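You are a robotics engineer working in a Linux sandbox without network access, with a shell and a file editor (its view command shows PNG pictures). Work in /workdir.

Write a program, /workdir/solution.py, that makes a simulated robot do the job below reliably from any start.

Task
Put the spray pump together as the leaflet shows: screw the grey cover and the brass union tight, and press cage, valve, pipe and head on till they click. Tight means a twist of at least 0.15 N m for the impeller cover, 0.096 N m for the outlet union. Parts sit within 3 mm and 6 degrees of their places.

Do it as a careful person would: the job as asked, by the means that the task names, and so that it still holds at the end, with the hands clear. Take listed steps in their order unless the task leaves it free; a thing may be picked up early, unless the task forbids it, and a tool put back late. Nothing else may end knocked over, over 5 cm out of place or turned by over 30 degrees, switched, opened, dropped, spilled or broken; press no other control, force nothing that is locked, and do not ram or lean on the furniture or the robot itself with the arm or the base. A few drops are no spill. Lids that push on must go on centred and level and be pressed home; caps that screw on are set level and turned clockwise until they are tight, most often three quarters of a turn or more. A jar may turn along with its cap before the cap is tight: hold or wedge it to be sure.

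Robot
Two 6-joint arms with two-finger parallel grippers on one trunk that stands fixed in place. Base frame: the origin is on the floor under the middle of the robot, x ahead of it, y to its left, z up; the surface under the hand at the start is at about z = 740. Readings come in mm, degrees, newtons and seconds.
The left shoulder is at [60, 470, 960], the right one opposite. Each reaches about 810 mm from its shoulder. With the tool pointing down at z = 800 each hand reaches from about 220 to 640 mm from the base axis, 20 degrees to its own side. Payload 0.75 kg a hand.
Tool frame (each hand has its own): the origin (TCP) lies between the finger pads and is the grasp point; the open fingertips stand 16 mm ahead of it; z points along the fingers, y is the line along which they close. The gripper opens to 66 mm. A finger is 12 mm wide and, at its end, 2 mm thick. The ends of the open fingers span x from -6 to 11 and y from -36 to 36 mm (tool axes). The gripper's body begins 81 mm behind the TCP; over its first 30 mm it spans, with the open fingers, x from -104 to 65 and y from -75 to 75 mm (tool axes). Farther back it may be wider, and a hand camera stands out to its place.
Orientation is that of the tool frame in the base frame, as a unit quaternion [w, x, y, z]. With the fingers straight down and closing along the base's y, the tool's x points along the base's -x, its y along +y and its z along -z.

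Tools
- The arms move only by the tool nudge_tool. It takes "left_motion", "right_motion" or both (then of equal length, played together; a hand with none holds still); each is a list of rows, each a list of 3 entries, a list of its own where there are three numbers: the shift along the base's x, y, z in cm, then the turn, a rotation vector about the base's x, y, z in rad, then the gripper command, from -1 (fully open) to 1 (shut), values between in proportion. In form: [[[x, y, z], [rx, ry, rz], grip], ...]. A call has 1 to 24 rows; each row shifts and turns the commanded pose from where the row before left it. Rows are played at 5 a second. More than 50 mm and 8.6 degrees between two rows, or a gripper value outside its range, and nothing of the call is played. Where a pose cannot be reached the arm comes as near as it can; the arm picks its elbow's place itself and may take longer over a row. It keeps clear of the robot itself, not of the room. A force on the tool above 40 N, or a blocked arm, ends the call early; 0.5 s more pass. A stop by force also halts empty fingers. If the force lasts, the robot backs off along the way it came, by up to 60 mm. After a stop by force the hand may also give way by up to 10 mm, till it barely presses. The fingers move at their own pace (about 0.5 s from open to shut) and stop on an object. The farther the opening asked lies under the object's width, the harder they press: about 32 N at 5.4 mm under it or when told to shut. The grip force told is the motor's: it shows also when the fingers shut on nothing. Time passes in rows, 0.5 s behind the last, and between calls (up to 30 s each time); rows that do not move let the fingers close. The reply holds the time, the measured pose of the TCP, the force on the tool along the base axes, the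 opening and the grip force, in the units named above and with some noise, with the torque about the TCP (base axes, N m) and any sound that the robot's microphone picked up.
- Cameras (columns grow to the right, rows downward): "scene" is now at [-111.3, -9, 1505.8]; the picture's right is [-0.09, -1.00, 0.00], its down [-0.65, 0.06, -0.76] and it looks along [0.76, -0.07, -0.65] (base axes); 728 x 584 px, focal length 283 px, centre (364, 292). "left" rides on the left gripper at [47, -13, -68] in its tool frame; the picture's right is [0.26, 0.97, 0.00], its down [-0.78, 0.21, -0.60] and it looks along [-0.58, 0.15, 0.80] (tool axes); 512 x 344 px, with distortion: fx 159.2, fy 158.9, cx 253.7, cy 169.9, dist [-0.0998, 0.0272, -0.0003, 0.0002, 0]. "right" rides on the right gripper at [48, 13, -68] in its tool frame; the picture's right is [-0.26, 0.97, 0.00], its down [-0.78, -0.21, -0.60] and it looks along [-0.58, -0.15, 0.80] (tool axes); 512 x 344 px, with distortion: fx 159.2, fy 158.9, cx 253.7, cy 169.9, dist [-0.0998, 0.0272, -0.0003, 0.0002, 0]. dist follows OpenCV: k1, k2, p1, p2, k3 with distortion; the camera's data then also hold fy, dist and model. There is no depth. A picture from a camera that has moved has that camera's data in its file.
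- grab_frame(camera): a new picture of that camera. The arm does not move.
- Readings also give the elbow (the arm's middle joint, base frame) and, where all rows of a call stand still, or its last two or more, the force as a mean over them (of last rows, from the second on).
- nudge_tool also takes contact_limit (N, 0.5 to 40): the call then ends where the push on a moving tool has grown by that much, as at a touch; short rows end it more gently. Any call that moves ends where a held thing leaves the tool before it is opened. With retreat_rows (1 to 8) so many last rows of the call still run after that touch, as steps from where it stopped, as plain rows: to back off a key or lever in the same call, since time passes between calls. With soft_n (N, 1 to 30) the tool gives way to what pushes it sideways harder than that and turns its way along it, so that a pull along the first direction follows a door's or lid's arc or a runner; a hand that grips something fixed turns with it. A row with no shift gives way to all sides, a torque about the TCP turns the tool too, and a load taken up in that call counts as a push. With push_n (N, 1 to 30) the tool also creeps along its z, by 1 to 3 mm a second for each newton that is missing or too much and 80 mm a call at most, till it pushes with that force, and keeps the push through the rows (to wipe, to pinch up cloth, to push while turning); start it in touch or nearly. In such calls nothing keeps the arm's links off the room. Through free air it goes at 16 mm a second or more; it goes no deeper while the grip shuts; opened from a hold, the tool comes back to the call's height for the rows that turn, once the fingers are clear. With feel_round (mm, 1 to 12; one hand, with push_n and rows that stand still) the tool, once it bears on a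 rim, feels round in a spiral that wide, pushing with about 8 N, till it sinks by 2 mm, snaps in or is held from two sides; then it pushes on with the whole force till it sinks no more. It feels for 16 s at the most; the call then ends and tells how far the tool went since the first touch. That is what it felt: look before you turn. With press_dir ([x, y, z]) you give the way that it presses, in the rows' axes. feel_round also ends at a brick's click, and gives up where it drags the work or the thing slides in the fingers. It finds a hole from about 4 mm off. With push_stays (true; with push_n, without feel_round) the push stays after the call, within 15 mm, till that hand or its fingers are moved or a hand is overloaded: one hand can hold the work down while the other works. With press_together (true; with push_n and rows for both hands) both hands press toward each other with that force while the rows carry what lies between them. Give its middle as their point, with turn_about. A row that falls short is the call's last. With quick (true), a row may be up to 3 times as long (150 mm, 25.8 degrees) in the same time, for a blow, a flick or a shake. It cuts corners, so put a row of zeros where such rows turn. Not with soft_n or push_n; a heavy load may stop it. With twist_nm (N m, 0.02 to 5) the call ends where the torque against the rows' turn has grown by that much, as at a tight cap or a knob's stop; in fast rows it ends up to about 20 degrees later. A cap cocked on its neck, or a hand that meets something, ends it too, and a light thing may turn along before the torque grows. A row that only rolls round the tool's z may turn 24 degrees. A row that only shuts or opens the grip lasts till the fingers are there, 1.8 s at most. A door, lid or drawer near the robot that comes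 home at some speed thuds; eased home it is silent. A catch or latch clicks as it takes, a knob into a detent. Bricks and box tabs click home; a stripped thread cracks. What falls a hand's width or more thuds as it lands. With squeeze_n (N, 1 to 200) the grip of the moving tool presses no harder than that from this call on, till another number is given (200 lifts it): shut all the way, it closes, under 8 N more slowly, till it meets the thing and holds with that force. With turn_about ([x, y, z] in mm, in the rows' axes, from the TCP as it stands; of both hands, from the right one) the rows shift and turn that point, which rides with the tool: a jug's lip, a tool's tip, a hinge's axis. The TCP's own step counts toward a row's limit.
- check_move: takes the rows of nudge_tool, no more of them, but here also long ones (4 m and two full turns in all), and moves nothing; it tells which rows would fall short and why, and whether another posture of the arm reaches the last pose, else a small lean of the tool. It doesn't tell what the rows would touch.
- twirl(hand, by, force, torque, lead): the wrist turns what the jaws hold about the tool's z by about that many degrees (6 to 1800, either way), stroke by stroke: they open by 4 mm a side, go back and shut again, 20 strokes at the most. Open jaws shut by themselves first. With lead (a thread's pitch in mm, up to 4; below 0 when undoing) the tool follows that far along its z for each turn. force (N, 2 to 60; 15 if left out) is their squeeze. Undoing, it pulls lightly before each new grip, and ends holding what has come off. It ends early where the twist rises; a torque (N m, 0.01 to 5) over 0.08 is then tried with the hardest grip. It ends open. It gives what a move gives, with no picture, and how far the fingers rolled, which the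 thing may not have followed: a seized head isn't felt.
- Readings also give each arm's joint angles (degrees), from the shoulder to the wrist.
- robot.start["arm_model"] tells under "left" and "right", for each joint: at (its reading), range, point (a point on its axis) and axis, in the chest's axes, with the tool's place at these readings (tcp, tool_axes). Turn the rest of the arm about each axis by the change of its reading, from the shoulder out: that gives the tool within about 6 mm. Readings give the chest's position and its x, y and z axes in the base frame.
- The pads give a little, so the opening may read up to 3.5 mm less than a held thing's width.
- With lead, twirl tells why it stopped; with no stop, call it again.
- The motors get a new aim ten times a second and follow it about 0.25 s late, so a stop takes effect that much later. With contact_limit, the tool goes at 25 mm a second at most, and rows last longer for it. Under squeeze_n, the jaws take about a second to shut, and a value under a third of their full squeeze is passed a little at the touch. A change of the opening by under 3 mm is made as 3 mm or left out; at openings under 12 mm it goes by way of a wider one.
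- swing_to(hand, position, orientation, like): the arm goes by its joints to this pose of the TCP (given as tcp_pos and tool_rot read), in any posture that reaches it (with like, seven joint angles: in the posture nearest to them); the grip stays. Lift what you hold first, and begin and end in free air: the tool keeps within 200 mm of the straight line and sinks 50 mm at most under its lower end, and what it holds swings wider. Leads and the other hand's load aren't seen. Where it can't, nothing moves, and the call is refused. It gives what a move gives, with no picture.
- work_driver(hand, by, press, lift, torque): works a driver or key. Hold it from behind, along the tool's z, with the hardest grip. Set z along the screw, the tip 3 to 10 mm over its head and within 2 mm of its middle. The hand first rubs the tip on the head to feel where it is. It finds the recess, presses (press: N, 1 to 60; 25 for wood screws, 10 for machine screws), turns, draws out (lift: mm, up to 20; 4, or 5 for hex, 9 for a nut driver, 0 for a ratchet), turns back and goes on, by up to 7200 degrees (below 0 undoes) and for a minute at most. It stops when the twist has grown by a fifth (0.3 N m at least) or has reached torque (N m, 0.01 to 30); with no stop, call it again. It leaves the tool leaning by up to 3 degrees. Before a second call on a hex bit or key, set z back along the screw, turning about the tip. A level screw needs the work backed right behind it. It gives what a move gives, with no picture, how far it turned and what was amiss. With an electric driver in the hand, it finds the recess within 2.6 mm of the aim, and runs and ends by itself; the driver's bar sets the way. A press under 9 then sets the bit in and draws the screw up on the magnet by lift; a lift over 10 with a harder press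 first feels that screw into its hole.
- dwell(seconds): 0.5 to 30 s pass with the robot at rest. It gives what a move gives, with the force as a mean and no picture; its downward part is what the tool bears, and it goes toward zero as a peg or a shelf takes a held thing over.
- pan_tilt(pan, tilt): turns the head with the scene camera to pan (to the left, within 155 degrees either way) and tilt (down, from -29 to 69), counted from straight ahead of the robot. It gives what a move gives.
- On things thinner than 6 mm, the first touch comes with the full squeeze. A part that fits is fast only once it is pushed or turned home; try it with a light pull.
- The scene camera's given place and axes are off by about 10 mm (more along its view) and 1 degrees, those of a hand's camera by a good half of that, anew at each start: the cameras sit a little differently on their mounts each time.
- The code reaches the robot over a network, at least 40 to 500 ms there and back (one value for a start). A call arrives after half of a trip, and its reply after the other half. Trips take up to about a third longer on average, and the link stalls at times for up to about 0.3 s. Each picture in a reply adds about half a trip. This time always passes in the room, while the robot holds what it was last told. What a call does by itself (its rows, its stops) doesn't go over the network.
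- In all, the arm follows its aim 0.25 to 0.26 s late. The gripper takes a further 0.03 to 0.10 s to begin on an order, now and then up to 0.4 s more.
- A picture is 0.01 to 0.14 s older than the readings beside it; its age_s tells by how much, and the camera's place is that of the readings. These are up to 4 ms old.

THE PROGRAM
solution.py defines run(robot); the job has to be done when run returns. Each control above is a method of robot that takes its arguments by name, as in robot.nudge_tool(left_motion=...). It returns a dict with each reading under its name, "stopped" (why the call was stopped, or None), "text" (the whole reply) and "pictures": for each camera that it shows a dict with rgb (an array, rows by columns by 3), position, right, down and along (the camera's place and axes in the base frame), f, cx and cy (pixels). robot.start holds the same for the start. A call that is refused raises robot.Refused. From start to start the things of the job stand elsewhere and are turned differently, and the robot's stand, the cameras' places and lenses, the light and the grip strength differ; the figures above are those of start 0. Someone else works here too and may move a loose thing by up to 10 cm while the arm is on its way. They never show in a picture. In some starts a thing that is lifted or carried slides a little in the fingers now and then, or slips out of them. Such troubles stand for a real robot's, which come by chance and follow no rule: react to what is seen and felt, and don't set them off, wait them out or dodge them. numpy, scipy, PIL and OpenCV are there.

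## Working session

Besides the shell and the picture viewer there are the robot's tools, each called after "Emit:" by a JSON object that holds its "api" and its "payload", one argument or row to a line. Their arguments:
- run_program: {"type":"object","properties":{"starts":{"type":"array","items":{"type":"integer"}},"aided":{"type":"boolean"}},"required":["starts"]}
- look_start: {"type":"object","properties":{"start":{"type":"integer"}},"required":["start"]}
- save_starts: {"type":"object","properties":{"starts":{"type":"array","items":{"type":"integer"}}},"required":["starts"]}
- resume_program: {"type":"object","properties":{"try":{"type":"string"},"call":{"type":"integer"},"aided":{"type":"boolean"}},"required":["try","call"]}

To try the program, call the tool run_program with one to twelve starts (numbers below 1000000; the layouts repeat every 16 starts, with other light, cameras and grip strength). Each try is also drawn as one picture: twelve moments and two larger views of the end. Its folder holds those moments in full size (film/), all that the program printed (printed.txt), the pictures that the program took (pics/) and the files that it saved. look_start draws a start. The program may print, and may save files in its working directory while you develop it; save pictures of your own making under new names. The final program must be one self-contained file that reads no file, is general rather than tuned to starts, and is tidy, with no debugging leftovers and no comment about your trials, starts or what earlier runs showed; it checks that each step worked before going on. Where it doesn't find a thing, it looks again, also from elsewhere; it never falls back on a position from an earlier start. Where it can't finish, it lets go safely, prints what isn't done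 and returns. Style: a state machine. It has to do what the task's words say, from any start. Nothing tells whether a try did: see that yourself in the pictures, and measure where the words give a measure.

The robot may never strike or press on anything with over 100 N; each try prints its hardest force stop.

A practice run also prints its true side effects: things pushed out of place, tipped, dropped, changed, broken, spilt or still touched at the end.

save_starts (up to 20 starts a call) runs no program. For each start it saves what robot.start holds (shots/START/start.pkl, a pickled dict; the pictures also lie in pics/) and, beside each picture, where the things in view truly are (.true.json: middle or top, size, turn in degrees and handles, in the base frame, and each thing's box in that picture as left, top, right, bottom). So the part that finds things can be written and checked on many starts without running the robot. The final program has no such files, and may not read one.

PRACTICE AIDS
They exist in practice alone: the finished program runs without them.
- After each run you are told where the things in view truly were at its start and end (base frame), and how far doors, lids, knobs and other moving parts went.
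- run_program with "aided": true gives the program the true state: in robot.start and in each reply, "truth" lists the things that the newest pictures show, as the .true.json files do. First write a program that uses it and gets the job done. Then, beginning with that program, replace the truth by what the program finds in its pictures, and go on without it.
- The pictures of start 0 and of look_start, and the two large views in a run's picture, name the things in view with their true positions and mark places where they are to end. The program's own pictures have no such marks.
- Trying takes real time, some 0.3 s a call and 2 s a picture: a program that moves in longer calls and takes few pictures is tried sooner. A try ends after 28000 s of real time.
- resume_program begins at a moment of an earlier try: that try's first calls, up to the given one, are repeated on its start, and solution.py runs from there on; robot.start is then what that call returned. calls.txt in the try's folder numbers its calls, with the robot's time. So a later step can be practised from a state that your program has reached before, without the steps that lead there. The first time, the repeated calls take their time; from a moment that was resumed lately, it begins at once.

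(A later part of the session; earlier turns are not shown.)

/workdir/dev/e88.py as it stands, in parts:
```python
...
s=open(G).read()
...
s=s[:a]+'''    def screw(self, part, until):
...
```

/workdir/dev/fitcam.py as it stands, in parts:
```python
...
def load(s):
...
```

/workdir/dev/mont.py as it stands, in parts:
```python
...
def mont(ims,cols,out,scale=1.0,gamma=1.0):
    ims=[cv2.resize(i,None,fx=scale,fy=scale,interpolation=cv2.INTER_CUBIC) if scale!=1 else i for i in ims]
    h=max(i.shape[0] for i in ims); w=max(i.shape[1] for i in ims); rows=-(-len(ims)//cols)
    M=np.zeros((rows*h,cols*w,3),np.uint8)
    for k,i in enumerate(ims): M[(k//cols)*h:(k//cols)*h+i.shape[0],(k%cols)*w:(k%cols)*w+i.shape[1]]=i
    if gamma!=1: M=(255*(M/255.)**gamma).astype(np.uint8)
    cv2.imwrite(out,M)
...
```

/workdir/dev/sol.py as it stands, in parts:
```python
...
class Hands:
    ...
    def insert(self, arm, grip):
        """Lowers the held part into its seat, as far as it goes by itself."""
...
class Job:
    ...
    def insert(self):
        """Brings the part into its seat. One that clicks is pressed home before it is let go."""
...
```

Emit:
{"api": "run_program", "payload": {
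  "starts": [186,187,188,189,190,191,192,193,194,195,196,197]
}}

```text
start 186: the program ran to its end; ended at 1780 s after 1152 calls; force stops 0; side effects: none; picture: runs/091_start186/film.png
truly, at the start (base frame, mm): pump body middle [538.0, -60.0, 771.0], turned -37.0 degrees; impeller middle [529.0, 112.0, 774.0], turned -114.0 degrees; seal ring middle [534.0, 219.0, 763.0], turned -80.0 degrees; coarse filter ring middle [607.0, 134.0, 756.0], turned 29.0 degrees; fine filter ring middle [626.0, 246.0, 755.0], turned 133.0 degrees; impeller cover middle [489.0, 297.0, 769.0], turned 82.0 degrees; filter cage middle [603.0, 315.0, 765.0], turned -80.0 degrees; outlet union middle [508.0, -173.0, 753.0], turned 70.0 degrees; check valve middle [494.0, -331.0, 760.0], turned -38.0 degrees; riser pipe middle [601.0, -220.0, 783.0], turned -87.0 degrees; spray head middle [580.0, -312.0, 764.0], turned -109.0 degrees; riser board middle [565.0, -260.0, 750.0], turned -87.0 degrees; folded yellow t-shirt middle [570.0, 776.0, 750.0], turned -91.0 degrees; pump leaflet middle [823.0, -146.0, 873.0], turned -91.0 degrees
truly, at the end (base frame, mm): pump body middle [308.0, -13.0, 771.0], turned -100.0 degrees; coarse filter ring middle [312.0, 8.0, 815.0], turned -125.0 degrees; fine filter ring middle [312.0, 8.0, 828.0], turned 116.0 degrees; impeller cover middle [312.0, 9.0, 815.0], turned 15.0 degrees; filter cage middle [312.0, 9.0, 824.0], turned -142.0 degrees; outlet union middle [300.0, -55.0, 804.0], turned 116.0 degrees; check valve middle [300.0, -56.0, 829.0], turned -21.0 degrees; riser pipe middle [300.0, -56.0, 871.0], turned -66.0 degrees; spray head middle [300.0, -56.0, 909.0], turned -59.0 degrees; riser board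 middle [566.0, -262.0, 750.0], turned -87.0 degrees; filter board middle [577.0, 222.0, 752.0], turned -80.0 degrees
cover: turned by 728 degrees to a twist of 0.43 N m
union: turned by 1156 degrees to a twist of 0.35 N m
The pump is put together.

start 187: the program ran to its end; ended at 2011 s after 1083 calls; force stops 0; side effects: none; picture: runs/091_start187/film.png
truly, at the start (base frame, mm): pump body middle [587.0, -41.0, 771.0], turned -39.0 degrees; impeller middle [546.0, 79.0, 774.0], turned 28.0 degrees; seal ring middle [509.0, 177.0, 763.0], turned -87.0 degrees; coarse filter ring middle [631.0, 65.0, 756.0], turned 171.0 degrees; fine filter ring middle [630.0, 198.0, 755.0], turned -1.0 degrees; impeller cover middle [505.0, 260.0, 769.0], turned -87.0 degrees; filter cage middle [587.0, 290.0, 765.0], turned 32.0 degrees; outlet union middle [608.0, -240.0, 762.0], turned -89.0 degrees; check valve middle [633.0, -317.0, 753.0], turned 3.0 degrees; riser pipe middle [585.0, -196.0, 783.0], turned -78.0 degrees; spray head middle [486.0, -166.0, 755.0], turned -80.0 degrees; filter board middle [551.0, 179.0, 752.0], turned -87.0 degrees; riser board middle [556.0, -241.0, 750.0], turned -78.0 degrees
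truly, at the end (base frame, mm): pump body middle [337.0, -4.0, 771.0], turned -110.0 degrees; seal ring middle [345.0, 17.0, 794.0], turned -154.0 degrees; fine filter ring middle [344.0, 17.0, 828.0], turned -54.0 degrees; impeller cover middle [344.0, 17.0, 815.0], turned -180.0 degrees; filter cage middle [344.0, 17.0, 824.0], turned -46.0 degrees; outlet union middle [322.0, -44.0, 804.0], turned -149.0 degrees; check valve middle [322.0, -44.0, 829.0], turned 28.0 degrees; riser pipe middle [322.0, -44.0, 871.0], turned -47.0 degrees; spray head middle [322.0, -45.0, 909.0], turned -49.0 degrees; riser board middle [555.0, -241.0, 750.0], turned -78.0 degrees; filter board middle [548.0, 178.0, 752.0], turned -86.0 degrees
cover: turned by 728 degrees to a twist of 0.51 N m
union: turned by 1122 degrees to a twist of 0.38 N m
The pump is put together.

start 188: the program ran to its end; ended at 1782 s after 1119 calls; force stops 0; side effects: none; picture: runs/091_start188/film.png
truly, at the start (base frame, mm): pump body middle [509.0, -56.0, 771.0], turned 177.0 degrees; impeller middle [557.0, 130.0, 774.0], turned -93.0 degrees; seal ring middle [517.0, 186.0, 763.0], turned -90.0 degrees; coarse filter ring middle [625.0, 163.0, 756.0], turned -164.0 degrees; fine filter ring middle [653.0, 267.0, 752.0], turned -89.0 degrees; impeller cover middle [466.0, 280.0, 767.0], turned -116.0 degrees; filter cage middle [573.0, 277.0, 765.0], turned 178.0 degrees; outlet union middle [420.0, -415.0, 753.0], turned -130.0 degrees; check valve middle [552.0, -189.0, 760.0], turned -120.0 degrees; riser pipe middle [597.0, -211.0, 783.0], turned -90.0 degrees; spray head middle [538.0, -314.0, 764.0], turned -139.0 degrees; folded yellow t-shirt middle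 [570.0, 777.0, 750.0], turned -91.0 degrees; riser board middle [559.0, -249.0, 750.0], turned -90.0 degrees
truly, at the end (base frame, mm): pump body middle [315.0, -8.0, 771.0], turned -94.0 degrees; seal ring middle [316.0, 13.0, 794.0], turned -153.0 degrees; coarse filter ring middle [316.0, 13.0, 815.0], turned -171.0 degrees; fine filter ring middle [316.0, 13.0, 828.0], turned 124.0 degrees; impeller cover middle [316.0, 14.0, 815.0], turned 103.0 degrees; filter cage middle [316.0, 14.0, 824.0], turned 119.0 degrees; outlet union middle [311.0, -51.0, 804.0], turned 152.0 degrees; check valve middle [311.0, -51.0, 829.0], turned 27.0 degrees; riser pipe middle [311.0, -51.0, 871.0], turned -68.0 degrees; spray head middle [311.0, -51.0, 909.0], turned -50.0 degrees; riser board middle [557.0, -249.0, 750.0], turned -90.0 degrees; filter board middle [556.0, 186.0, 752.0], turned -89.0 degrees
cover: turned by 727 degrees to a twist of 0.58 N m
union: the right arm was stopped (stopped in row 6 (right hand): the held thing left the tool; the commanded pose is now the measured one)
union: turned by 1098 degrees to a twist of 0.38 N m
The pump is put together.

start 189: the program ran to its end; ended at 2130 s after 1188 calls; force stops 0; side effects: none; picture: runs/091_start189/film.png
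truly, at the start (base frame, mm): pump body middle [574.0, -93.0, 771.0], turned 66.0 degrees; impeller middle [503.0, 54.0, 774.0], turned -92.0 degrees; seal ring middle [505.0, 133.0, 763.0], turned -92.0 degrees; coarse filter ring middle [603.0, 27.0, 756.0], turned -178.0 degrees; fine filter ring middle [637.0, 111.0, 753.0], turned 89.0 degrees; impeller cover middle [472.0, 245.0, 767.0], turned 17.0 degrees; filter cage middle [608.0, 262.0, 762.0], turned 158.0 degrees; outlet union middle [551.0, -312.0, 762.0], turned 155.0 degrees; check valve middle [472.0, -400.0, 751.0], turned 93.0 degrees; riser pipe middle [596.0, -263.0, 783.0], turned -92.0 degrees; spray head middle [642.0, -381.0, 755.0], turned -16.0 degrees; folded yellow t-shirt middle [570.0, 726.0, 750.0], turned -91.0 degrees; riser board middle [556.0, -300.0, 750.0], turned -92.0 degrees
truly, at the end (base frame, mm): pump body middle [311.0, -10.0, 771.0], turned -113.0 degrees; seal ring middle [320.0, 9.0, 794.0], turned -159.0 degrees; coarse filter ring middle [319.0, 9.0, 815.0], turned -119.0 degrees; fine filter ring middle [319.0, 10.0, 828.0], turned -40.0 degrees; impeller cover middle [319.0, 10.0, 815.0], turned -19.0 degrees; filter cage middle [319.0, 10.0, 824.0], turned 118.0 degrees; outlet union middle [294.0, -50.0, 804.0], turned 106.0 degrees; check valve middle [294.0, -50.0, 829.0], turned -42.0 degrees; riser pipe middle [294.0, -50.0, 871.0], turned -41.0 degrees; spray head middle [294.0, -50.0, 909.0], turned 45.0 degrees; riser board middle [555.0, -300.0, 750.0], turned -92.0 degrees; filter board middle [541.0, 133.0, 752.0], turned -92.0 degrees; folded yellow t-shirt middle [570.0, 726.0, 750.0], turned -91.0 degrees
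cover: turned by 730 degrees to a twist of 0.52 N m
union: it is no longer where it was
union: turned by 1093 degrees to a twist of 0.38 N m
The pump is put together.

start 190: the program ran to its end; ended at 1611 s after 1018 calls; force stops 0; side effects: none; picture: runs/091_start190/film.png
truly, at the start (base frame, mm): pump body middle [599.0, -57.0, 771.0], turned 37.0 degrees; impeller middle [550.0, 104.0, 774.0], turned -7.0 degrees; seal ring middle [515.0, 186.0, 763.0], turned -87.0 degrees; coarse filter ring middle [636.0, 88.0, 756.0], turned 77.0 degrees; fine filter ring middle [596.0, 208.0, 755.0], turned 97.0 degrees; impeller cover middle [475.0, 259.0, 769.0], turned 23.0 degrees; filter cage middle [645.0, 295.0, 762.0], turned -111.0 degrees; outlet union middle [550.0, -264.0, 762.0], turned 5.0 degrees; check valve middle [545.0, -302.0, 760.0], turned 98.0 degrees; riser pipe middle [590.0, -219.0, 783.0], turned -91.0 degrees; spray head middle [604.0, -278.0, 764.0], turned 160.0 degrees; riser board middle [551.0, -256.0, 750.0], turned -91.0 degrees; folded yellow t-shirt middle [570.0, 777.0, 750.0], turned -91.0 degrees
truly, at the end (base frame, mm): pump body middle [321.0, 8.0, 771.0], turned -66.0 degrees; seal ring middle [312.0, 28.0, 794.0], turned -135.0 degrees; coarse filter ring middle [312.0, 28.0, 815.0], turned -40.0 degrees; fine filter ring middle [312.0, 28.0, 828.0], turned 61.0 degrees; impeller cover middle [312.0, 28.0, 815.0], turned -26.0 degrees; filter cage middle [312.0, 28.0, 824.0], turned -79.0 degrees; outlet union middle [339.0, -31.0, 804.0], turned -143.0 degrees; check valve middle [339.0, -31.0, 829.0], turned -105.0 degrees; riser pipe middle [339.0, -31.0, 871.0], turned -61.0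 degrees; spray head middle [339.0, -31.0, 909.0], turned -160.0 degrees; riser board middle [553.0, -255.0, 750.0], turned -91.0 degrees; filter board middle [557.0, 185.0, 752.0], turned -87.0 degrees
cover: turned by 729 degrees to a twist of 0.56 N m
union: turned by 1109 degrees to a twist of 0.42 N m
The pump is put together.

start 191: the program ran to its end; ended at 2086 s after 1095 calls; force stops 0; side effects: none; picture: runs/091_start191/film.png
truly, at the start (base frame, mm): pump body middle [559.0, -48.0, 771.0], turned 131.0 degrees; impeller middle [553.0, 112.0, 774.0], turned 179.0 degrees; seal ring middle [517.0, 186.0, 763.0], turned -90.0 degrees; coarse filter ring middle [622.0, 155.0, 756.0], turned 169.0 degrees; fine filter ring middle [465.0, 90.0, 752.0], turned 20.0 degrees; impeller cover middle [497.0, 320.0, 766.0], turned -139.0 degrees; filter cage middle [605.0, 304.0, 765.0], turned -28.0 degrees; outlet union middle [553.0, -210.0, 762.0], turned 165.0 degrees; check valve middle [468.0, -244.0, 753.0], turned 90.0 degrees; riser pipe middle [591.0, -211.0, 783.0], turned -82.0 degrees; spray head middle [506.0, -289.0, 764.0], turned 56.0 degrees; filter board middle [559.0, 186.0, 752.0], turned -90.0 degrees; riser board middle [558.0, -254.0, 750.0], turned -82.0 degrees
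truly, at the end (base frame, mm): pump body middle [283.0, 7.0, 773.0], turned -103.0 degrees; impeller cover middle [246.0, 38.0, 768.0], turned -96.0 degrees; filter cage middle [237.0, 40.0, 767.0], turned -21.0 degrees; outlet union middle [242.0, -28.0, 769.0], turned -82.0 degrees; check valve middle [466.0, -245.0, 753.0], turned 88.0 degrees; riser pipe middle [589.0, -211.0, 783.0], turned -75.0 degrees; spray head middle [504.0, -291.0, 764.0], turned 56.0 degrees; riser board middle [557.0, -255.0, 750.0], turned -82.0 degrees; filter board middle [560.0, 184.0, 752.0], turned -90.0 degrees
cover: turned by 727 degrees to a twist of 0.58 N m
union: turned by 1101 degrees to a twist of 0.42 N m
Not done: valve, pipe, head

start 192: the program ran to its end; ended at 1716 s after 1037 calls; force stops 0; side effects: none; picture: runs/091_start192/film.png
truly, at the start (base frame, mm): pump body middle [536.0, -64.0, 771.0], turned 121.0 degrees; impeller middle [560.0, 102.0, 774.0], turned 70.0 degrees; seal ring middle [527.0, 204.0, 763.0], turned -88.0 degrees; coarse filter ring middle [634.0, 140.0, 756.0], turned -131.0 degrees; fine filter ring middle [611.0, 206.0, 755.0], turned -88.0 degrees; impeller cover middle [500.0, 301.0, 769.0], turned 106.0 degrees; filter cage middle [627.0, 303.0, 765.0], turned 150.0 degrees; outlet union middle [509.0, -301.0, 763.0], turned 124.0 degrees; check valve middle [522.0, -140.0, 751.0], turned 80.0 degrees; riser pipe middle [598.0, -219.0, 783.0], turned -96.0 degrees; spray head middle [579.0, -268.0, 764.0], turned -51.0 degrees; filter board middle [569.0, 205.0, 752.0], turned -88.0 degrees
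truly, at the end (base frame, mm): pump body middle [308.0, -1.0, 771.0], turned -96.0 degrees; seal ring middle [310.0, 22.0, 794.0], turned -148.0 degrees; coarse filter ring middle [309.0, 21.0, 815.0], turned -49.0 degrees; fine filter ring middle [310.0, 21.0, 828.0], turned -139.0 degrees; impeller cover middle [310.0, 21.0, 815.0], turned 45.0 degrees; filter cage middle [310.0, 21.0, 824.0], turned 90.0 degrees; outlet union middle [304.0, -43.0, 804.0], turned -132.0 degrees; check valve middle [304.0, -43.0, 829.0], turned 30.0 degrees; riser pipe middle [304.0, -43.0, 871.0], turned -67.0 degrees; spray head middle [304.0, -44.0, 909.0], turned -21.0 degrees; riser board middle [555.0, -250.0, 750.0], turned -97.0 degrees; filter board middle [569.0, 205.0, 752.0], turned -88.0 degrees
cover: turned by 728 degrees to a twist of 0.51 N m
union: turned by 1138 degrees to a twist of 0.40 N m
The pump is put together.

start 193: the program ran to its end; ended at 2016 s after 1205 calls; force stops 0; side effects: none; picture: runs/091_start193/film.png
truly, at the start (base frame, mm): pump body middle [547.0, -74.0, 771.0], turned -175.0 degrees; impeller middle [515.0, 83.0, 774.0], turned 177.0 degrees; seal ring middle [523.0, 199.0, 763.0], turned -94.0 degrees; coarse filter ring middle [650.0, 70.0, 753.0], turned 165.0 degrees; fine filter ring middle [634.0, 195.0, 755.0], turned 24.0 degrees; impeller cover middle [540.0, 310.0, 769.0], turned 59.0 degrees; filter cage middle [625.0, 272.0, 765.0], turned -77.0 degrees; outlet union middle [535.0, -162.0, 753.0], turned 172.0 degrees; check valve middle [510.0, -345.0, 751.0], turned -75.0 degrees; riser pipe middle [597.0, -211.0, 783.0], turned -90.0 degrees; spray head middle [562.0, -307.0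, 764.0], turned -83.0 degrees; riser board middle [559.0, -249.0, 750.0], turned -90.0 degrees; filter board middle [565.0, 196.0, 752.0], turned -94.0 degrees
truly, at the end (base frame, mm): pump body middle [320.0, -7.0, 771.0], turned -96.0 degrees; seal ring middle [323.0, 15.0, 794.0], turned -143.0 degrees; coarse filter ring middle [322.0, 14.0, 815.0], turned 77.0 degrees; fine filter ring middle [323.0, 15.0, 828.0], turned 58.0 degrees; impeller cover middle [322.0, 15.0, 815.0], turned 10.0 degrees; filter cage middle [322.0, 15.0, 824.0], turned -138.0 degrees; outlet union middle [315.0, -50.0, 804.0], turned -155.0 degrees; check valve middle [316.0, -49.0, 829.0], turned -169.0 degrees; riser pipe middle [316.0, -49.0, 872.0], turned -63.0 degrees; spray head middle [317.0, -48.0, 909.0], turned -34.0 degrees; riser board middle [558.0, -251.0, 750.0], turned -90.0 degrees; filter board middle [565.0, 194.0, 752.0], turned -94.0 degrees
cover: turned by 729 degrees to a twist of 0.58 N m
union: turned by 1101 degrees to a twist of 0.34 N m
The pump is put together.

start 194: the program ran to its end; ended at 1896 s after 1279 calls; force stops 0; side effects: none; picture: runs/091_start194/film.png
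truly, at the start (base frame, mm): pump body middle [534.0, -98.0, 771.0], turned -13.0 degrees; impeller middle [450.0, 46.0, 754.0], turned -44.0 degrees; seal ring middle [517.0, 186.0, 763.0], turned -90.0 degrees; coarse filter ring middle [590.0, 167.0, 756.0], turned 61.0 degrees; fine filter ring middle [462.0, 111.0, 752.0], turned 84.0 degrees; impeller cover middle [466.0, 287.0, 767.0], turned 172.0 degrees; filter cage middle [583.0, 266.0, 765.0], turned 172.0 degrees; outlet union middle [502.0, -256.0, 762.0], turned -158.0 degrees; check valve middle [492.0, -316.0, 760.0], turned -91.0 degrees; riser pipe middle [591.0, -215.0, 783.0], turned -87.0 degrees; spray head middle [591.0, -319.0, 764.0], turned 89.0 degrees; riser board middle [555.0, -255.0, 750.0], turned -87.0 degrees; filter board middle [559.0, 186.0, 752.0], turned -90.0 degrees
truly, at the end (base frame, mm): pump body middle [306.0, -6.0, 771.0], turned -95.0 degrees; seal ring middle [309.0, 16.0, 794.0], turned -146.0 degrees; coarse filter ring middle [308.0, 15.0, 815.0], turned 23.0 degrees; fine filter ring middle [308.0, 15.0, 828.0], turned 11.0 degrees; impeller cover middle [308.0, 16.0, 815.0], turned -86.0 degrees; filter cage middle [308.0, 16.0, 824.0], turned 119.0 degrees; outlet union middle [303.0, -49.0, 804.0], turned -126.0 degrees; check valve middle [303.0, -49.0, 829.0], turned 135.0 degrees; riser pipe middle [303.0, -49.0, 871.0], turned -57.0 degrees; spray head middle [303.0, -49.0, 909.0], turned 141.0 degrees; riser board middle [555.0, -255.0, 750.0], turned -87.0 degrees; filter board middle [559.0, 182.0, 752.0], turned -89.0 degrees
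cover: turned by 734 degrees to a twist of 0.70 N m
union: turned by 1100 degrees to a twist of 0.32 N m
valve: it does not go in
The pump is put together.

start 195: the program ran to its end; ended at 2441 s after 1493 calls; force stops 0; side effects: none; picture: runs/091_start195/film.png
truly, at the start (base frame, mm): pump body middle [593.0, -45.0, 771.0], turned 16.0 degrees; impeller middle [481.0, 110.0, 774.0], turned -2.0 degrees; seal ring middle [517.0, 186.0, 763.0], turned -90.0 degrees; coarse filter ring middle [592.0, 68.0, 756.0], turned -97.0 degrees; fine filter ring middle [579.0, 202.0, 755.0], turned 101.0 degrees; impeller cover middle [517.0, 269.0, 769.0], turned -90.0 degrees; filter cage middle [596.0, 285.0, 765.0], turned -59.0 degrees; outlet union middle [547.0, -190.0, 762.0], turned 162.0 degrees; check valve middle [498.0, -337.0, 753.0], turned 158.0 degrees; riser pipe middle [597.0, -211.0, 783.0], turned -90.0 degrees; spray head middle [557.0, -314.0, 764.0], turned 59.0 degrees; filter board middle [559.0, 186.0, 752.0], turned -90.0 degrees; riser board middle [559.0, -249.0, 750.0], turned -90.0 degrees
truly, at the end (base frame, mm): pump body middle [294.0, 29.0, 771.0], turned -77.0 degrees; seal ring middle [290.0, 51.0, 794.0], turned -131.0 degrees; coarse filter ring middle [288.0, 51.0, 815.0], turned 53.0 degrees; fine filter ring middle [288.0, 51.0, 828.0], turned 63.0 degrees; impeller cover middle [289.0, 51.0, 815.0], turned -116.0 degrees; filter cage middle [289.0, 51.0, 824.0], turned -103.0 degrees; outlet union middle [304.0, -12.0, 804.0], turned -94.0 degrees; check valve middle [304.0, -12.0, 829.0], turned 66.0 degrees; riser pipe middle [304.0, -12.0, 871.0], turned -58.0 degrees; spray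 head middle [304.0, -12.0, 909.0], turned 112.0 degrees; riser board middle [567.0, -246.0, 750.0], turned -88.0 degrees; filter board middle [559.0, 186.0, 752.0], turned -90.0 degrees
cover: turned by 737 degrees to a twist of 0.51 N m
blue ring: it is not to be seen in the hand
blue ring: it is no longer where it was
blue ring: it is not to be seen at its seat
union: the fingers do not close on it
union: turned by 1097 degrees to a twist of 0.37 N m
The pump is put together.

start 196: the program ran to its end; ended at 1742 s after 1058 calls; force stops 0; side effects: none; picture: runs/091_start196/film.png
truly, at the start (base frame, mm): pump body middle [550.0, -69.0, 771.0], turned 30.0 degrees; impeller middle [507.0, 121.0, 774.0], turned -96.0 degrees; seal ring middle [515.0, 201.0, 763.0], turned -96.0 degrees; coarse filter ring middle [590.0, 112.0, 756.0], turned -96.0 degrees; fine filter ring middle [582.0, 199.0, 755.0], turned -105.0 degrees; impeller cover middle [531.0, 312.0, 769.0], turned 16.0 degrees; filter cage middle [642.0, 265.0, 765.0], turned 49.0 degrees; outlet union middle [549.0, -229.0, 762.0], turned 88.0 degrees; check valve middle [412.0, -280.0, 751.0], turned -8.0 degrees; riser pipe middle [590.0, -194.0, 783.0], turned -89.0 degrees; spray head middle [622.0, -296.0, 764.0], turned -9.0 degrees; riser board middle [552.0, -232.0, 750.0], turned -89.0 degrees; filter board middle [557.0, 196.0, 752.0], turned -96.0 degrees
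truly, at the end (base frame, mm): pump body middle [306.0, -13.0, 771.0], turned -99.0 degrees; seal ring middle [309.0, 9.0, 794.0], turned -161.0 degrees; coarse filter ring middle [308.0, 8.0, 815.0], turned 142.0 degrees; fine filter ring middle [309.0, 8.0, 828.0], turned -120.0 degrees; impeller cover middle [309.0, 8.0, 815.0], turned -55.0 degrees; filter cage middle [309.0, 8.0, 824.0], turned -10.0 degrees; outlet union middle [299.0, -56.0, 804.0], turned -150.0 degrees; check valve middle [299.0, -56.0, 829.0], turned -120.0 degrees; riser pipe middle [299.0, -56.0, 871.0], turned -96.0 degrees; spray head middle [299.0, -56.0, 909.0], turned 29.0 degrees; riser board middle [539.0, -254.0, 750.0], turned -94.0 degrees; filter board middle [557.0, 195.0, 752.0], turned -96.0 degrees
body: the right arm was stopped (stopped in row 5 (right hand): the held thing left the tool; the commanded pose is now the measured one)
cover: turned by 733 degrees to a twist of 0.47 N m
union: turned by 1192 degrees to a twist of 0.38 N m
The pump is put together.

start 197: the program ran to its end; ended at 4079 s after 2176 calls; force stops 0; side effects: none; picture: runs/091_start197/film.png
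truly, at the start (base frame, mm): pump body middle [601.0, -80.0, 771.0], turned -21.0 degrees; impeller middle [546.0, 102.0, 774.0], turned -60.0 degrees; seal ring middle [517.0, 186.0, 763.0], turned -90.0 degrees; coarse filter ring middle [592.0, 169.0, 756.0], turned -82.0 degrees; fine filter ring middle [475.0, 100.0, 755.0], turned -81.0 degrees; impeller cover middle [517.0, 269.0, 769.0], turned -90.0 degrees; filter cage middle [614.0, 287.0, 765.0], turned 110.0 degrees; outlet union middle [641.0, -219.0, 753.0], turned -144.0 degrees; check valve middle [564.0, -266.0, 760.0], turned -54.0 degrees; riser pipe middle [592.0, -220.0, 783.0], turned -87.0 degrees; spray head middle [572.0, -318.0, 764.0], turned -84.0 degrees; filter board middle [559.0, 186.0, 752.0], turned -90.0 degrees
truly, at the end (base frame, mm): pump body middle [316.0, 7.0, 771.0], turned -87.0 degrees; impeller cover middle [315.0, 29.0, 815.0], turned 145.0 degrees; filter cage middle [315.0, 29.0, 824.0], turned 80.0 degrees; outlet union middle [319.0, -36.0, 804.0], turned -4.0 degrees; check valve middle [319.0, -36.0, 829.0], turned 11.0 degrees; riser pipe middle [319.0, -36.0, 871.0], turned -46.0 degrees; spray head middle [319.0, -35.0, 909.0], turned 106.0 degrees; riser board middle [551.0, -268.0, 750.0], turned -87.0 degrees; filter board middle [561.0, 182.0, 752.0], turned -90.0 degrees
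impeller: it is no longer where it was
cover: turned by 753 degrees to a twist of 0.54 N m
white ring: it is not to be seen in the hand
white ring: something is in the fingers' way
union: something is in the fingers' way
union: the fingers do not close on it
union: turned by 1096 degrees to a twist of 0.41 N m
valve: it missed its seat
valve: it missed its seat
valve: it missed its seat
valve: it missed its seat
valve: it missed its seat
valve: it missed its seat
valve: it missed its seat
valve: it missed its seat
valve: it does not go in
The pump is put together.
```

```bash
cd /workdir; cmp solution.py dev/final_091.py && cmp solution.py runs/091_start197/solution.py && echo same; ls runs/091_start191/film; python3 - <<'EOF'
import glob,json,os
run='091_start191'
calls=[l.split() for l in open('runs/%s/calls.txt'%run)]
pics=sorted((f for f in glob.glob('runs/%s/pics/*.png'%run) if not os.path.basename(f).startswith('000_')),key=lambda f:int(os.path.basename(f).split('_')[0]))
k=0;out=[]
for c in calls:
    n=int(c[0]);t=float(c[1])
    if c[3]=='grab_frame':
        if 830<n<985 and k<len(pics):
            pos=json.load(open(pics[k][:-3]+'json'))['position']; out.append('%d/%s(%d,%d,%d)'%(n,os.path.basename(pics[k])[:-4].replace('_right','r').replace('_left','l'),*pos))
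        k+=1
    elif c[3]=='swing_to' and 830<n: out.append('**SW%d@%ds**'%(n,t))
print(' '.join(out))
EOF
```

```text
same
00_0s.png
01_81s.png
02_131s.png
03_217s.png
04_336s.png
05_519s.png
06_714s.png
07_988s.png
08_1222s.png
09_1504s.png
10_1757s.png
11_2086s.png
834/891r(363,-30,888) 839/896r(363,-30,888) 844/901r(362,-29,887) 856/913r(364,-29,894) 863/921r(362,-33,886) 866/924r(362,-32,886) 870/928r(362,-33,886) 881/939r(366,-36,893) 890/948r(363,-40,884) 894/952r(363,-40,884) 897/955r(363,-40,884) 911/970r(280,-116,942) 913/972r(347,-186,886) 915/974r(305,-70,967) 918/977l(280,23,916) 920/979l(291,21,894) 923/982l(288,20,895) 932/991l(289,18,875) 934/993l(289,18,875) 936/995l(290,17,906) 938/997l(256,5,909) 944/1003l(262,51,985) 946/1005l(235,-42,978) 948/1008l(263,58,987) 950/1010l(229,-53,984) 953/1013l(333,149,923) 955/1015l(261,59,971) 957/1017l(228,-52,967) 960/1020r(241,-99,982) 962/1022r(151,-210,932) 964/1024r(271,-38,971) 966/1026r(213,75,974) 969/1029r(399,-53,948) 973/1034l(308,132,981) 975/1036l(291,11,981) 978/1039l(362,234,921) 980/1041l(248,107,983) 982/1043l(166,201,941) 984/1045l(245,79,978)
```

View /workdir/runs/091_start191/film.png

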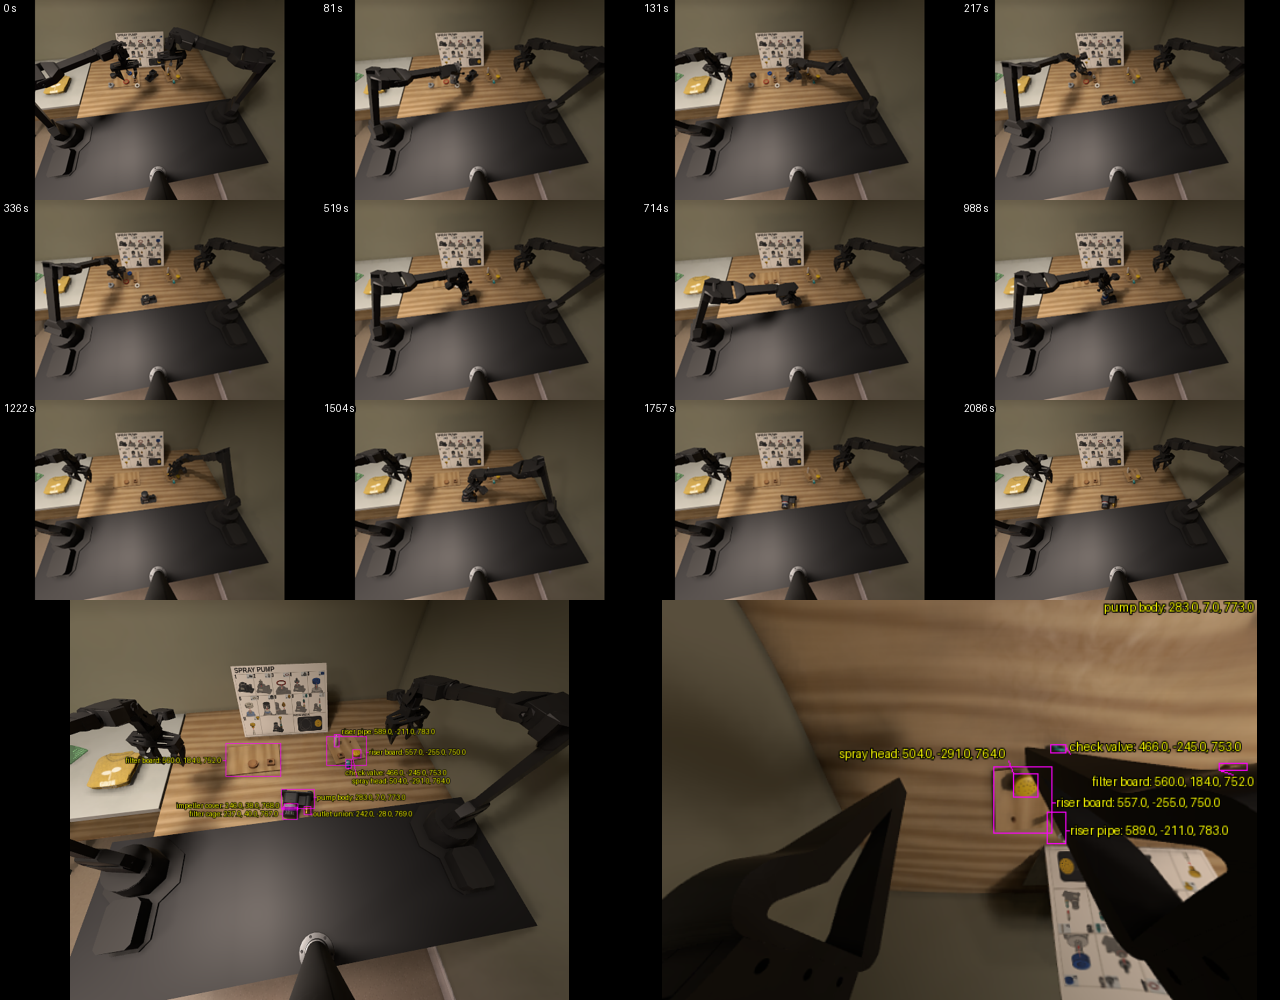

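```bash
cd /workdir && cmp solution.py dev/final_091.py && echo same && wc -l solution.py && python3 -m py_compile solution.py && ls runs | tail -14 && ls runs/091_start197/film runs/091_start197 | head -50; cat dev/mont.py
```

```text
same
2262 solution.py
090_start180
090_start184
091_start186
091_start187
091_start188
091_start189
091_start190
091_start191
091_start192
091_start193
091_start194
091_start195
091_start196
091_start197
runs/091_start197:
calls.txt
film
film.png
pics
printed.txt
solution.py

runs/091_start197/film:
00_0s.png
01_87s.png
02_203s.png
03_345s.png
04_664s.png
05_1011s.png
06_1386s.png
07_1714s.png
08_2343s.png
09_2881s.png
10_3728s.png
11_4079s.png
import sys, cv2, numpy as np
def mont(ims,cols,out,scale=1.0,gamma=1.0):
    ims=[cv2.resize(i,None,fx=scale,fy=scale,interpolation=cv2.INTER_CUBIC) if scale!=1 else i for i in ims]
    h=max(i.shape[0] for i in ims); w=max(i.shape[1] for i in ims); rows=-(-len(ims)//cols)
    M=np.zeros((rows*h,cols*w,3),np.uint8)
    for k,i in enumerate(ims): M[(k//cols)*h:(k//cols)*h+i.shape[0],(k%cols)*w:(k%cols)*w+i.shape[1]]=i
    if gamma!=1: M=(255*(M/255.)**gamma).astype(np.uint8)
    cv2.imwrite(out,M)
if __name__=='__main__':
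    cols,scale,gamma=int(sys.argv[1]),float(sys.argv[2]),float(sys.argv[3])
    ims=[]
    for f in sys.argv[4:]:
        i=cv2.imread(f); cv2.putText(i,f.split('/')[-1][:-4],(3,12),0,0.4,(0,255,255),1); ims.append(i)
    mont(ims,cols,'/workdir/pics/m.png',scale,gamma)
```

```bash
cd /workdir && for d in runs/091_start*; do echo "== $d"; tail -n 6 $d/printed.txt; done; grep -nE "open\(|np\.load|pickle|imread|imwrite|truth|start ?[0-9]|trial" solution.py | head
```

```text
== runs/091_start186
cover: turned by 728 degrees to a twist of 0.43 N m
union: turned by 1156 degrees to a twist of 0.35 N m
The pump is put together.
== runs/091_start187
cover: turned by 728 degrees to a twist of 0.51 N m
union: turned by 1122 degrees to a twist of 0.38 N m
The pump is put together.
== runs/091_start188
cover: turned by 727 degrees to a twist of 0.58 N m
union: the right arm was stopped (stopped in row 6 (right hand): the held thing left the tool; the commanded pose is now the measured one)
union: turned by 1098 degrees to a twist of 0.38 N m
The pump is put together.
== runs/091_start189
cover: turned by 730 degrees to a twist of 0.52 N m
union: it is no longer where it was
union: turned by 1093 degrees to a twist of 0.38 N m
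The pump is put together.
== runs/091_start190
cover: turned by 729 degrees to a twist of 0.56 N m
union: turned by 1109 degrees to a twist of 0.42 N m
The pump is put together.
== runs/091_start191
cover: turned by 727 degrees to a twist of 0.58 N m
union: turned by 1101 degrees to a twist of 0.42 N m
Not done: valve, pipe, head
== runs/091_start192
cover: turned by 728 degrees to a twist of 0.51 N m
union: turned by 1138 degrees to a twist of 0.40 N m
The pump is put together.
== runs/091_start193
cover: turned by 729 degrees to a twist of 0.58 N m
union: turned by 1101 degrees to a twist of 0.34 N m
The pump is put together.
== runs/091_start194
cover: turned by 734 degrees to a twist of 0.70 N m
union: turned by 1100 degrees to a twist of 0.32 N m
valve: it does not go in
The pump is put together.
== runs/091_start195
blue ring: it is not to be seen in the hand
blue ring: it is no longer where it was
blue ring: it is not to be seen at its seat
union: the fingers do not close on it
union: turned by 1097 degrees to a twist of 0.37 N m
The pump is put together.
== runs/091_start196
body: the right arm was stopped (stopped in row 5 (right hand): the held thing left the tool; the commanded pose is now the measured one)
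cover: turned by 733 degrees to a twist of 0.47 N m
union: turned by 1192 degrees to a twist of 0.38 N m
The pump is put together.
== runs/091_start197
valve: it missed its seat
valve: it missed its seat
valve: it missed its seat
valve: it missed its seat
valve: it does not go in
The pump is put together.
1205:def wide_open(grip):
1341:            room = min(self.hand_room(U, wide_open(grip), others, floor - 8) for U in (T, before))
1678:        arm.opening = wide_open(grip)
1701:            arm.open_to(wide_open(grip), rows=3)
1936:        goal = self.reach_down(arm, part, grip.height - 5, wide_open(grip), roll=-45)
1941:            arm.open_to(wide_open(grip), rows=3)
```

```bash
cd /workdir && python3 - <<'E'
import glob,cv2,numpy as np,sys
sys.path.insert(0,'dev')
from mont import mont
ims=[]
for d in sorted(glob.glob('runs/091_start*')):
    f=sorted(glob.glob(d+'/film/11_*.png'))[0]
    i=cv2.imread(f); print(f,i.shape)
    cv2.putText(i,d[-3:],(5,30),0,1,(0,255,255),2); ims.append(i)
mont(ims,4,'pics/end091.png',480/ims[0].shape[1])
E
ls runs/091_start191/pics | awk -F_ '$1+0>=985 && $1+0<=1010' | grep png | tr '\n' ' '; sed -n '925,950p' runs/091_start191/calls.txt | cut -c1-260
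```

```text
runs/091_start186/film/11_1780s.png (400, 640, 3)
runs/091_start187/film/11_2011s.png (400, 640, 3)
runs/091_start188/film/11_1782s.png (400, 640, 3)
runs/091_start189/film/11_2130s.png (400, 640, 3)
runs/091_start190/film/11_1611s.png (400, 640, 3)
runs/091_start191/film/11_2086s.png (400, 640, 3)
runs/091_start192/film/11_1716s.png (400, 640, 3)
runs/091_start193/film/11_2016s.png (400, 640, 3)
runs/091_start194/film/11_1896s.png (400, 640, 3)
runs/091_start195/film/11_2441s.png (400, 640, 3)
runs/091_start196/film/11_1742s.png (400, 640, 3)
runs/091_start197/film/11_4079s.png (400, 640, 3)
1003_left.png 1005_left.png 1008_left.png 1010_left.png 991_left.png 993_left.png 995_left.png 997_left.png 925 1621.8 s nudge_tool
926 1623.0 s nudge_tool
927 1624.5 s nudge_tool
928 1626.0 s nudge_tool
929 1627.4 s nudge_tool
930 1628.7 s nudge_tool
931 1630.0 s nudge_tool
932 1630.2 s grab_frame
933 1632.3 s nudge_tool
934 1632.5 s grab_frame
935 1635.8 s nudge_tool
936 1636.0 s grab_frame
937 1639.7 s nudge_tool
938 1639.9 s grab_frame
939 1643.8 s nudge_tool
940 1645.8 s nudge_tool
941 1647.1 s nudge_tool
942 1649.4 s nudge_tool
943 1654.2 s nudge_tool
944 1654.4 s grab_frame
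945 1660.8 s nudge_tool
946 1661.0 s grab_frame
947 1667.3 s nudge_tool
948 1667.5 s grab_frame
949 1676.5 s nudge_tool
950 1676.7 s grab_frame
```

View /workdir/pics/end091.png

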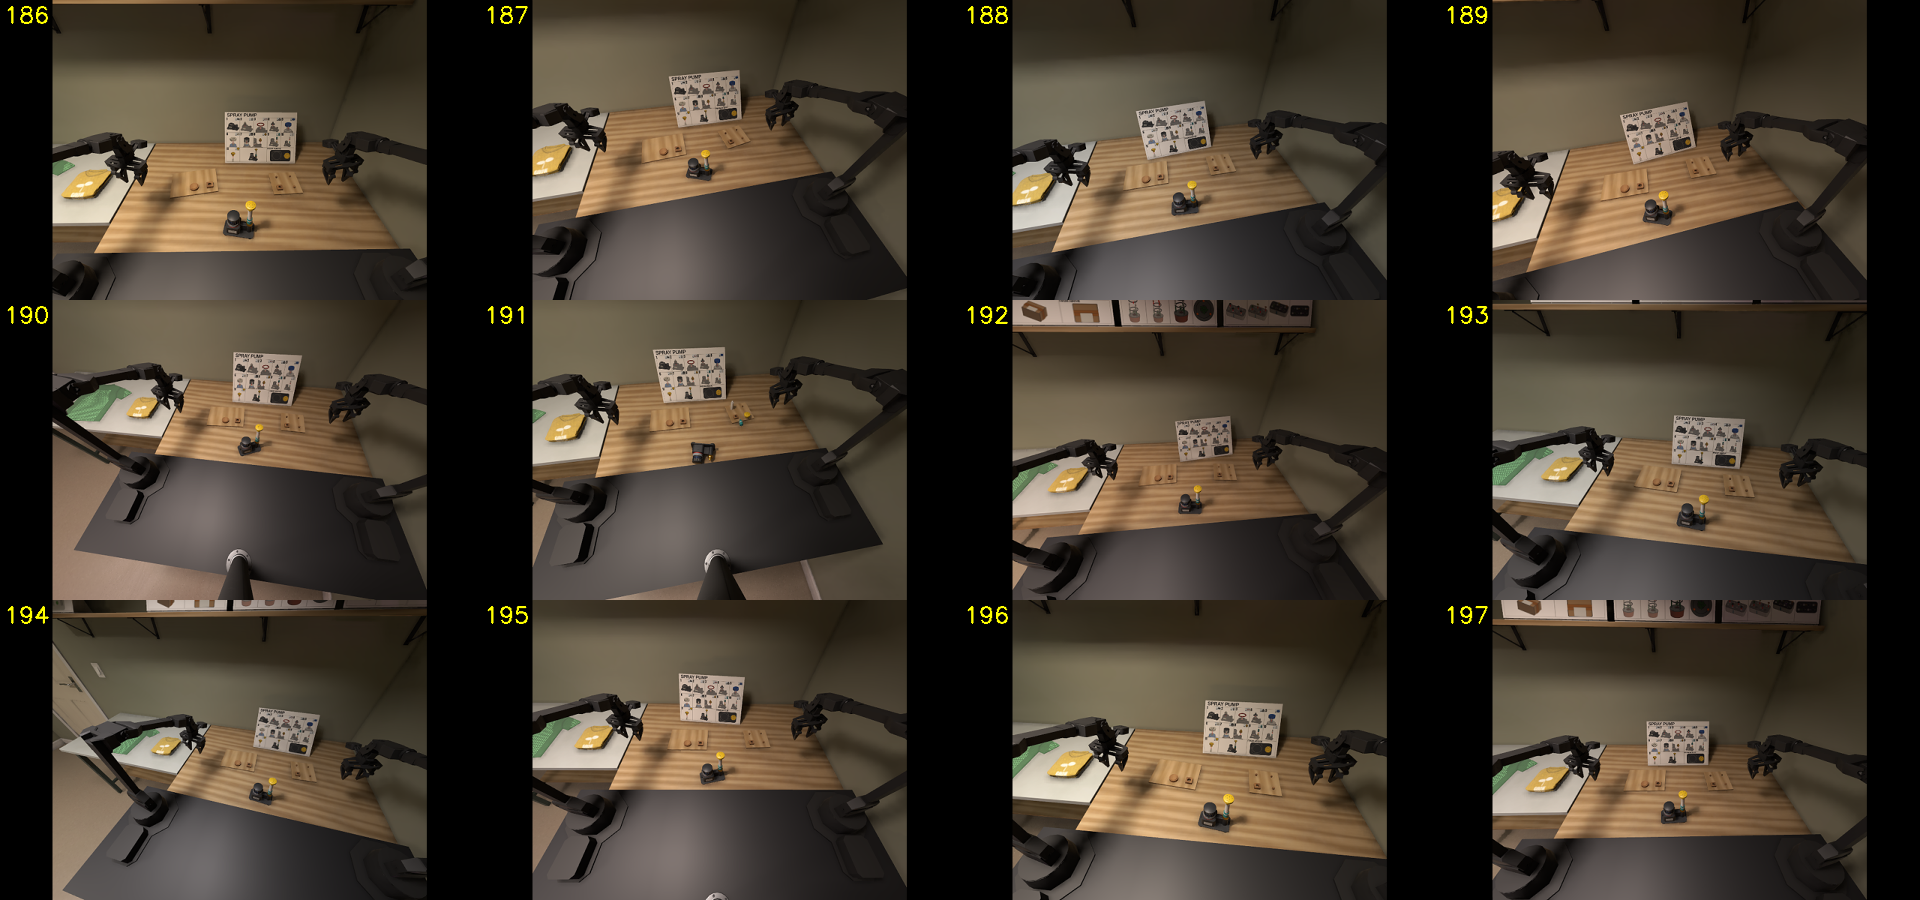

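```bash
cd /workdir && ls runs/091_start191/pics | grep png | sort -n | awk -F_ '$1+0>=900 && $1+0<=1012' | tr '\n' ' '; F=$(ls runs/091_start191/pics | grep png | sort -n | awk -F_ '$1+0<=1010' | tail -12 | sed 's#^#runs/091_start191/pics/#'); python3 dev/mont.py 4 0.9 0.7 $F; echo; sed -n '900,932p' runs/091_start191/calls.txt | tr '\n' ';'
```

```text
901_right.png 913_right.png 921_right.png 924_right.png 928_right.png 939_right.png 948_right.png 952_right.png 955_right.png 970_right.png 972_right.png 974_right.png 977_left.png 979_left.png 982_left.png 991_left.png 993_left.png 995_left.png 997_left.png 1003_left.png 1005_left.png 1008_left.png 1010_left.png 
900 1569.1 s nudge_tool;901 1574.0 s nudge_tool;902 1579.4 s nudge_tool;903 1580.9 s nudge_tool;904 1582.0 s nudge_tool;905 1583.2 s nudge_tool;906 1584.3 s nudge_tool;907 1585.6 s nudge_tool;908 1586.9 s nudge_tool;909 1589.3 s nudge_tool;910 1591.9 s nudge_tool;911 1592.1 s grab_frame;912 1596.9 s nudge_tool;913 1597.1 s grab_frame;914 1602.0 s nudge_tool;915 1602.2 s grab_frame;916 1607.4 s nudge_tool;917 1612.2 s nudge_tool;918 1612.4 s grab_frame;919 1614.4 s nudge_tool;920 1614.6 s grab_frame;921 1616.6 s nudge_tool;922 1618.1 s nudge_tool;923 1618.3 s grab_frame;924 1620.3 s nudge_tool;925 1621.8 s nudge_tool;926 1623.0 s nudge_tool;927 1624.5 s nudge_tool;928 1626.0 s nudge_tool;929 1627.4 s nudge_tool;930 1628.7 s nudge_tool;931 1630.0 s nudge_tool;932 1630.2 s grab_frame;
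```

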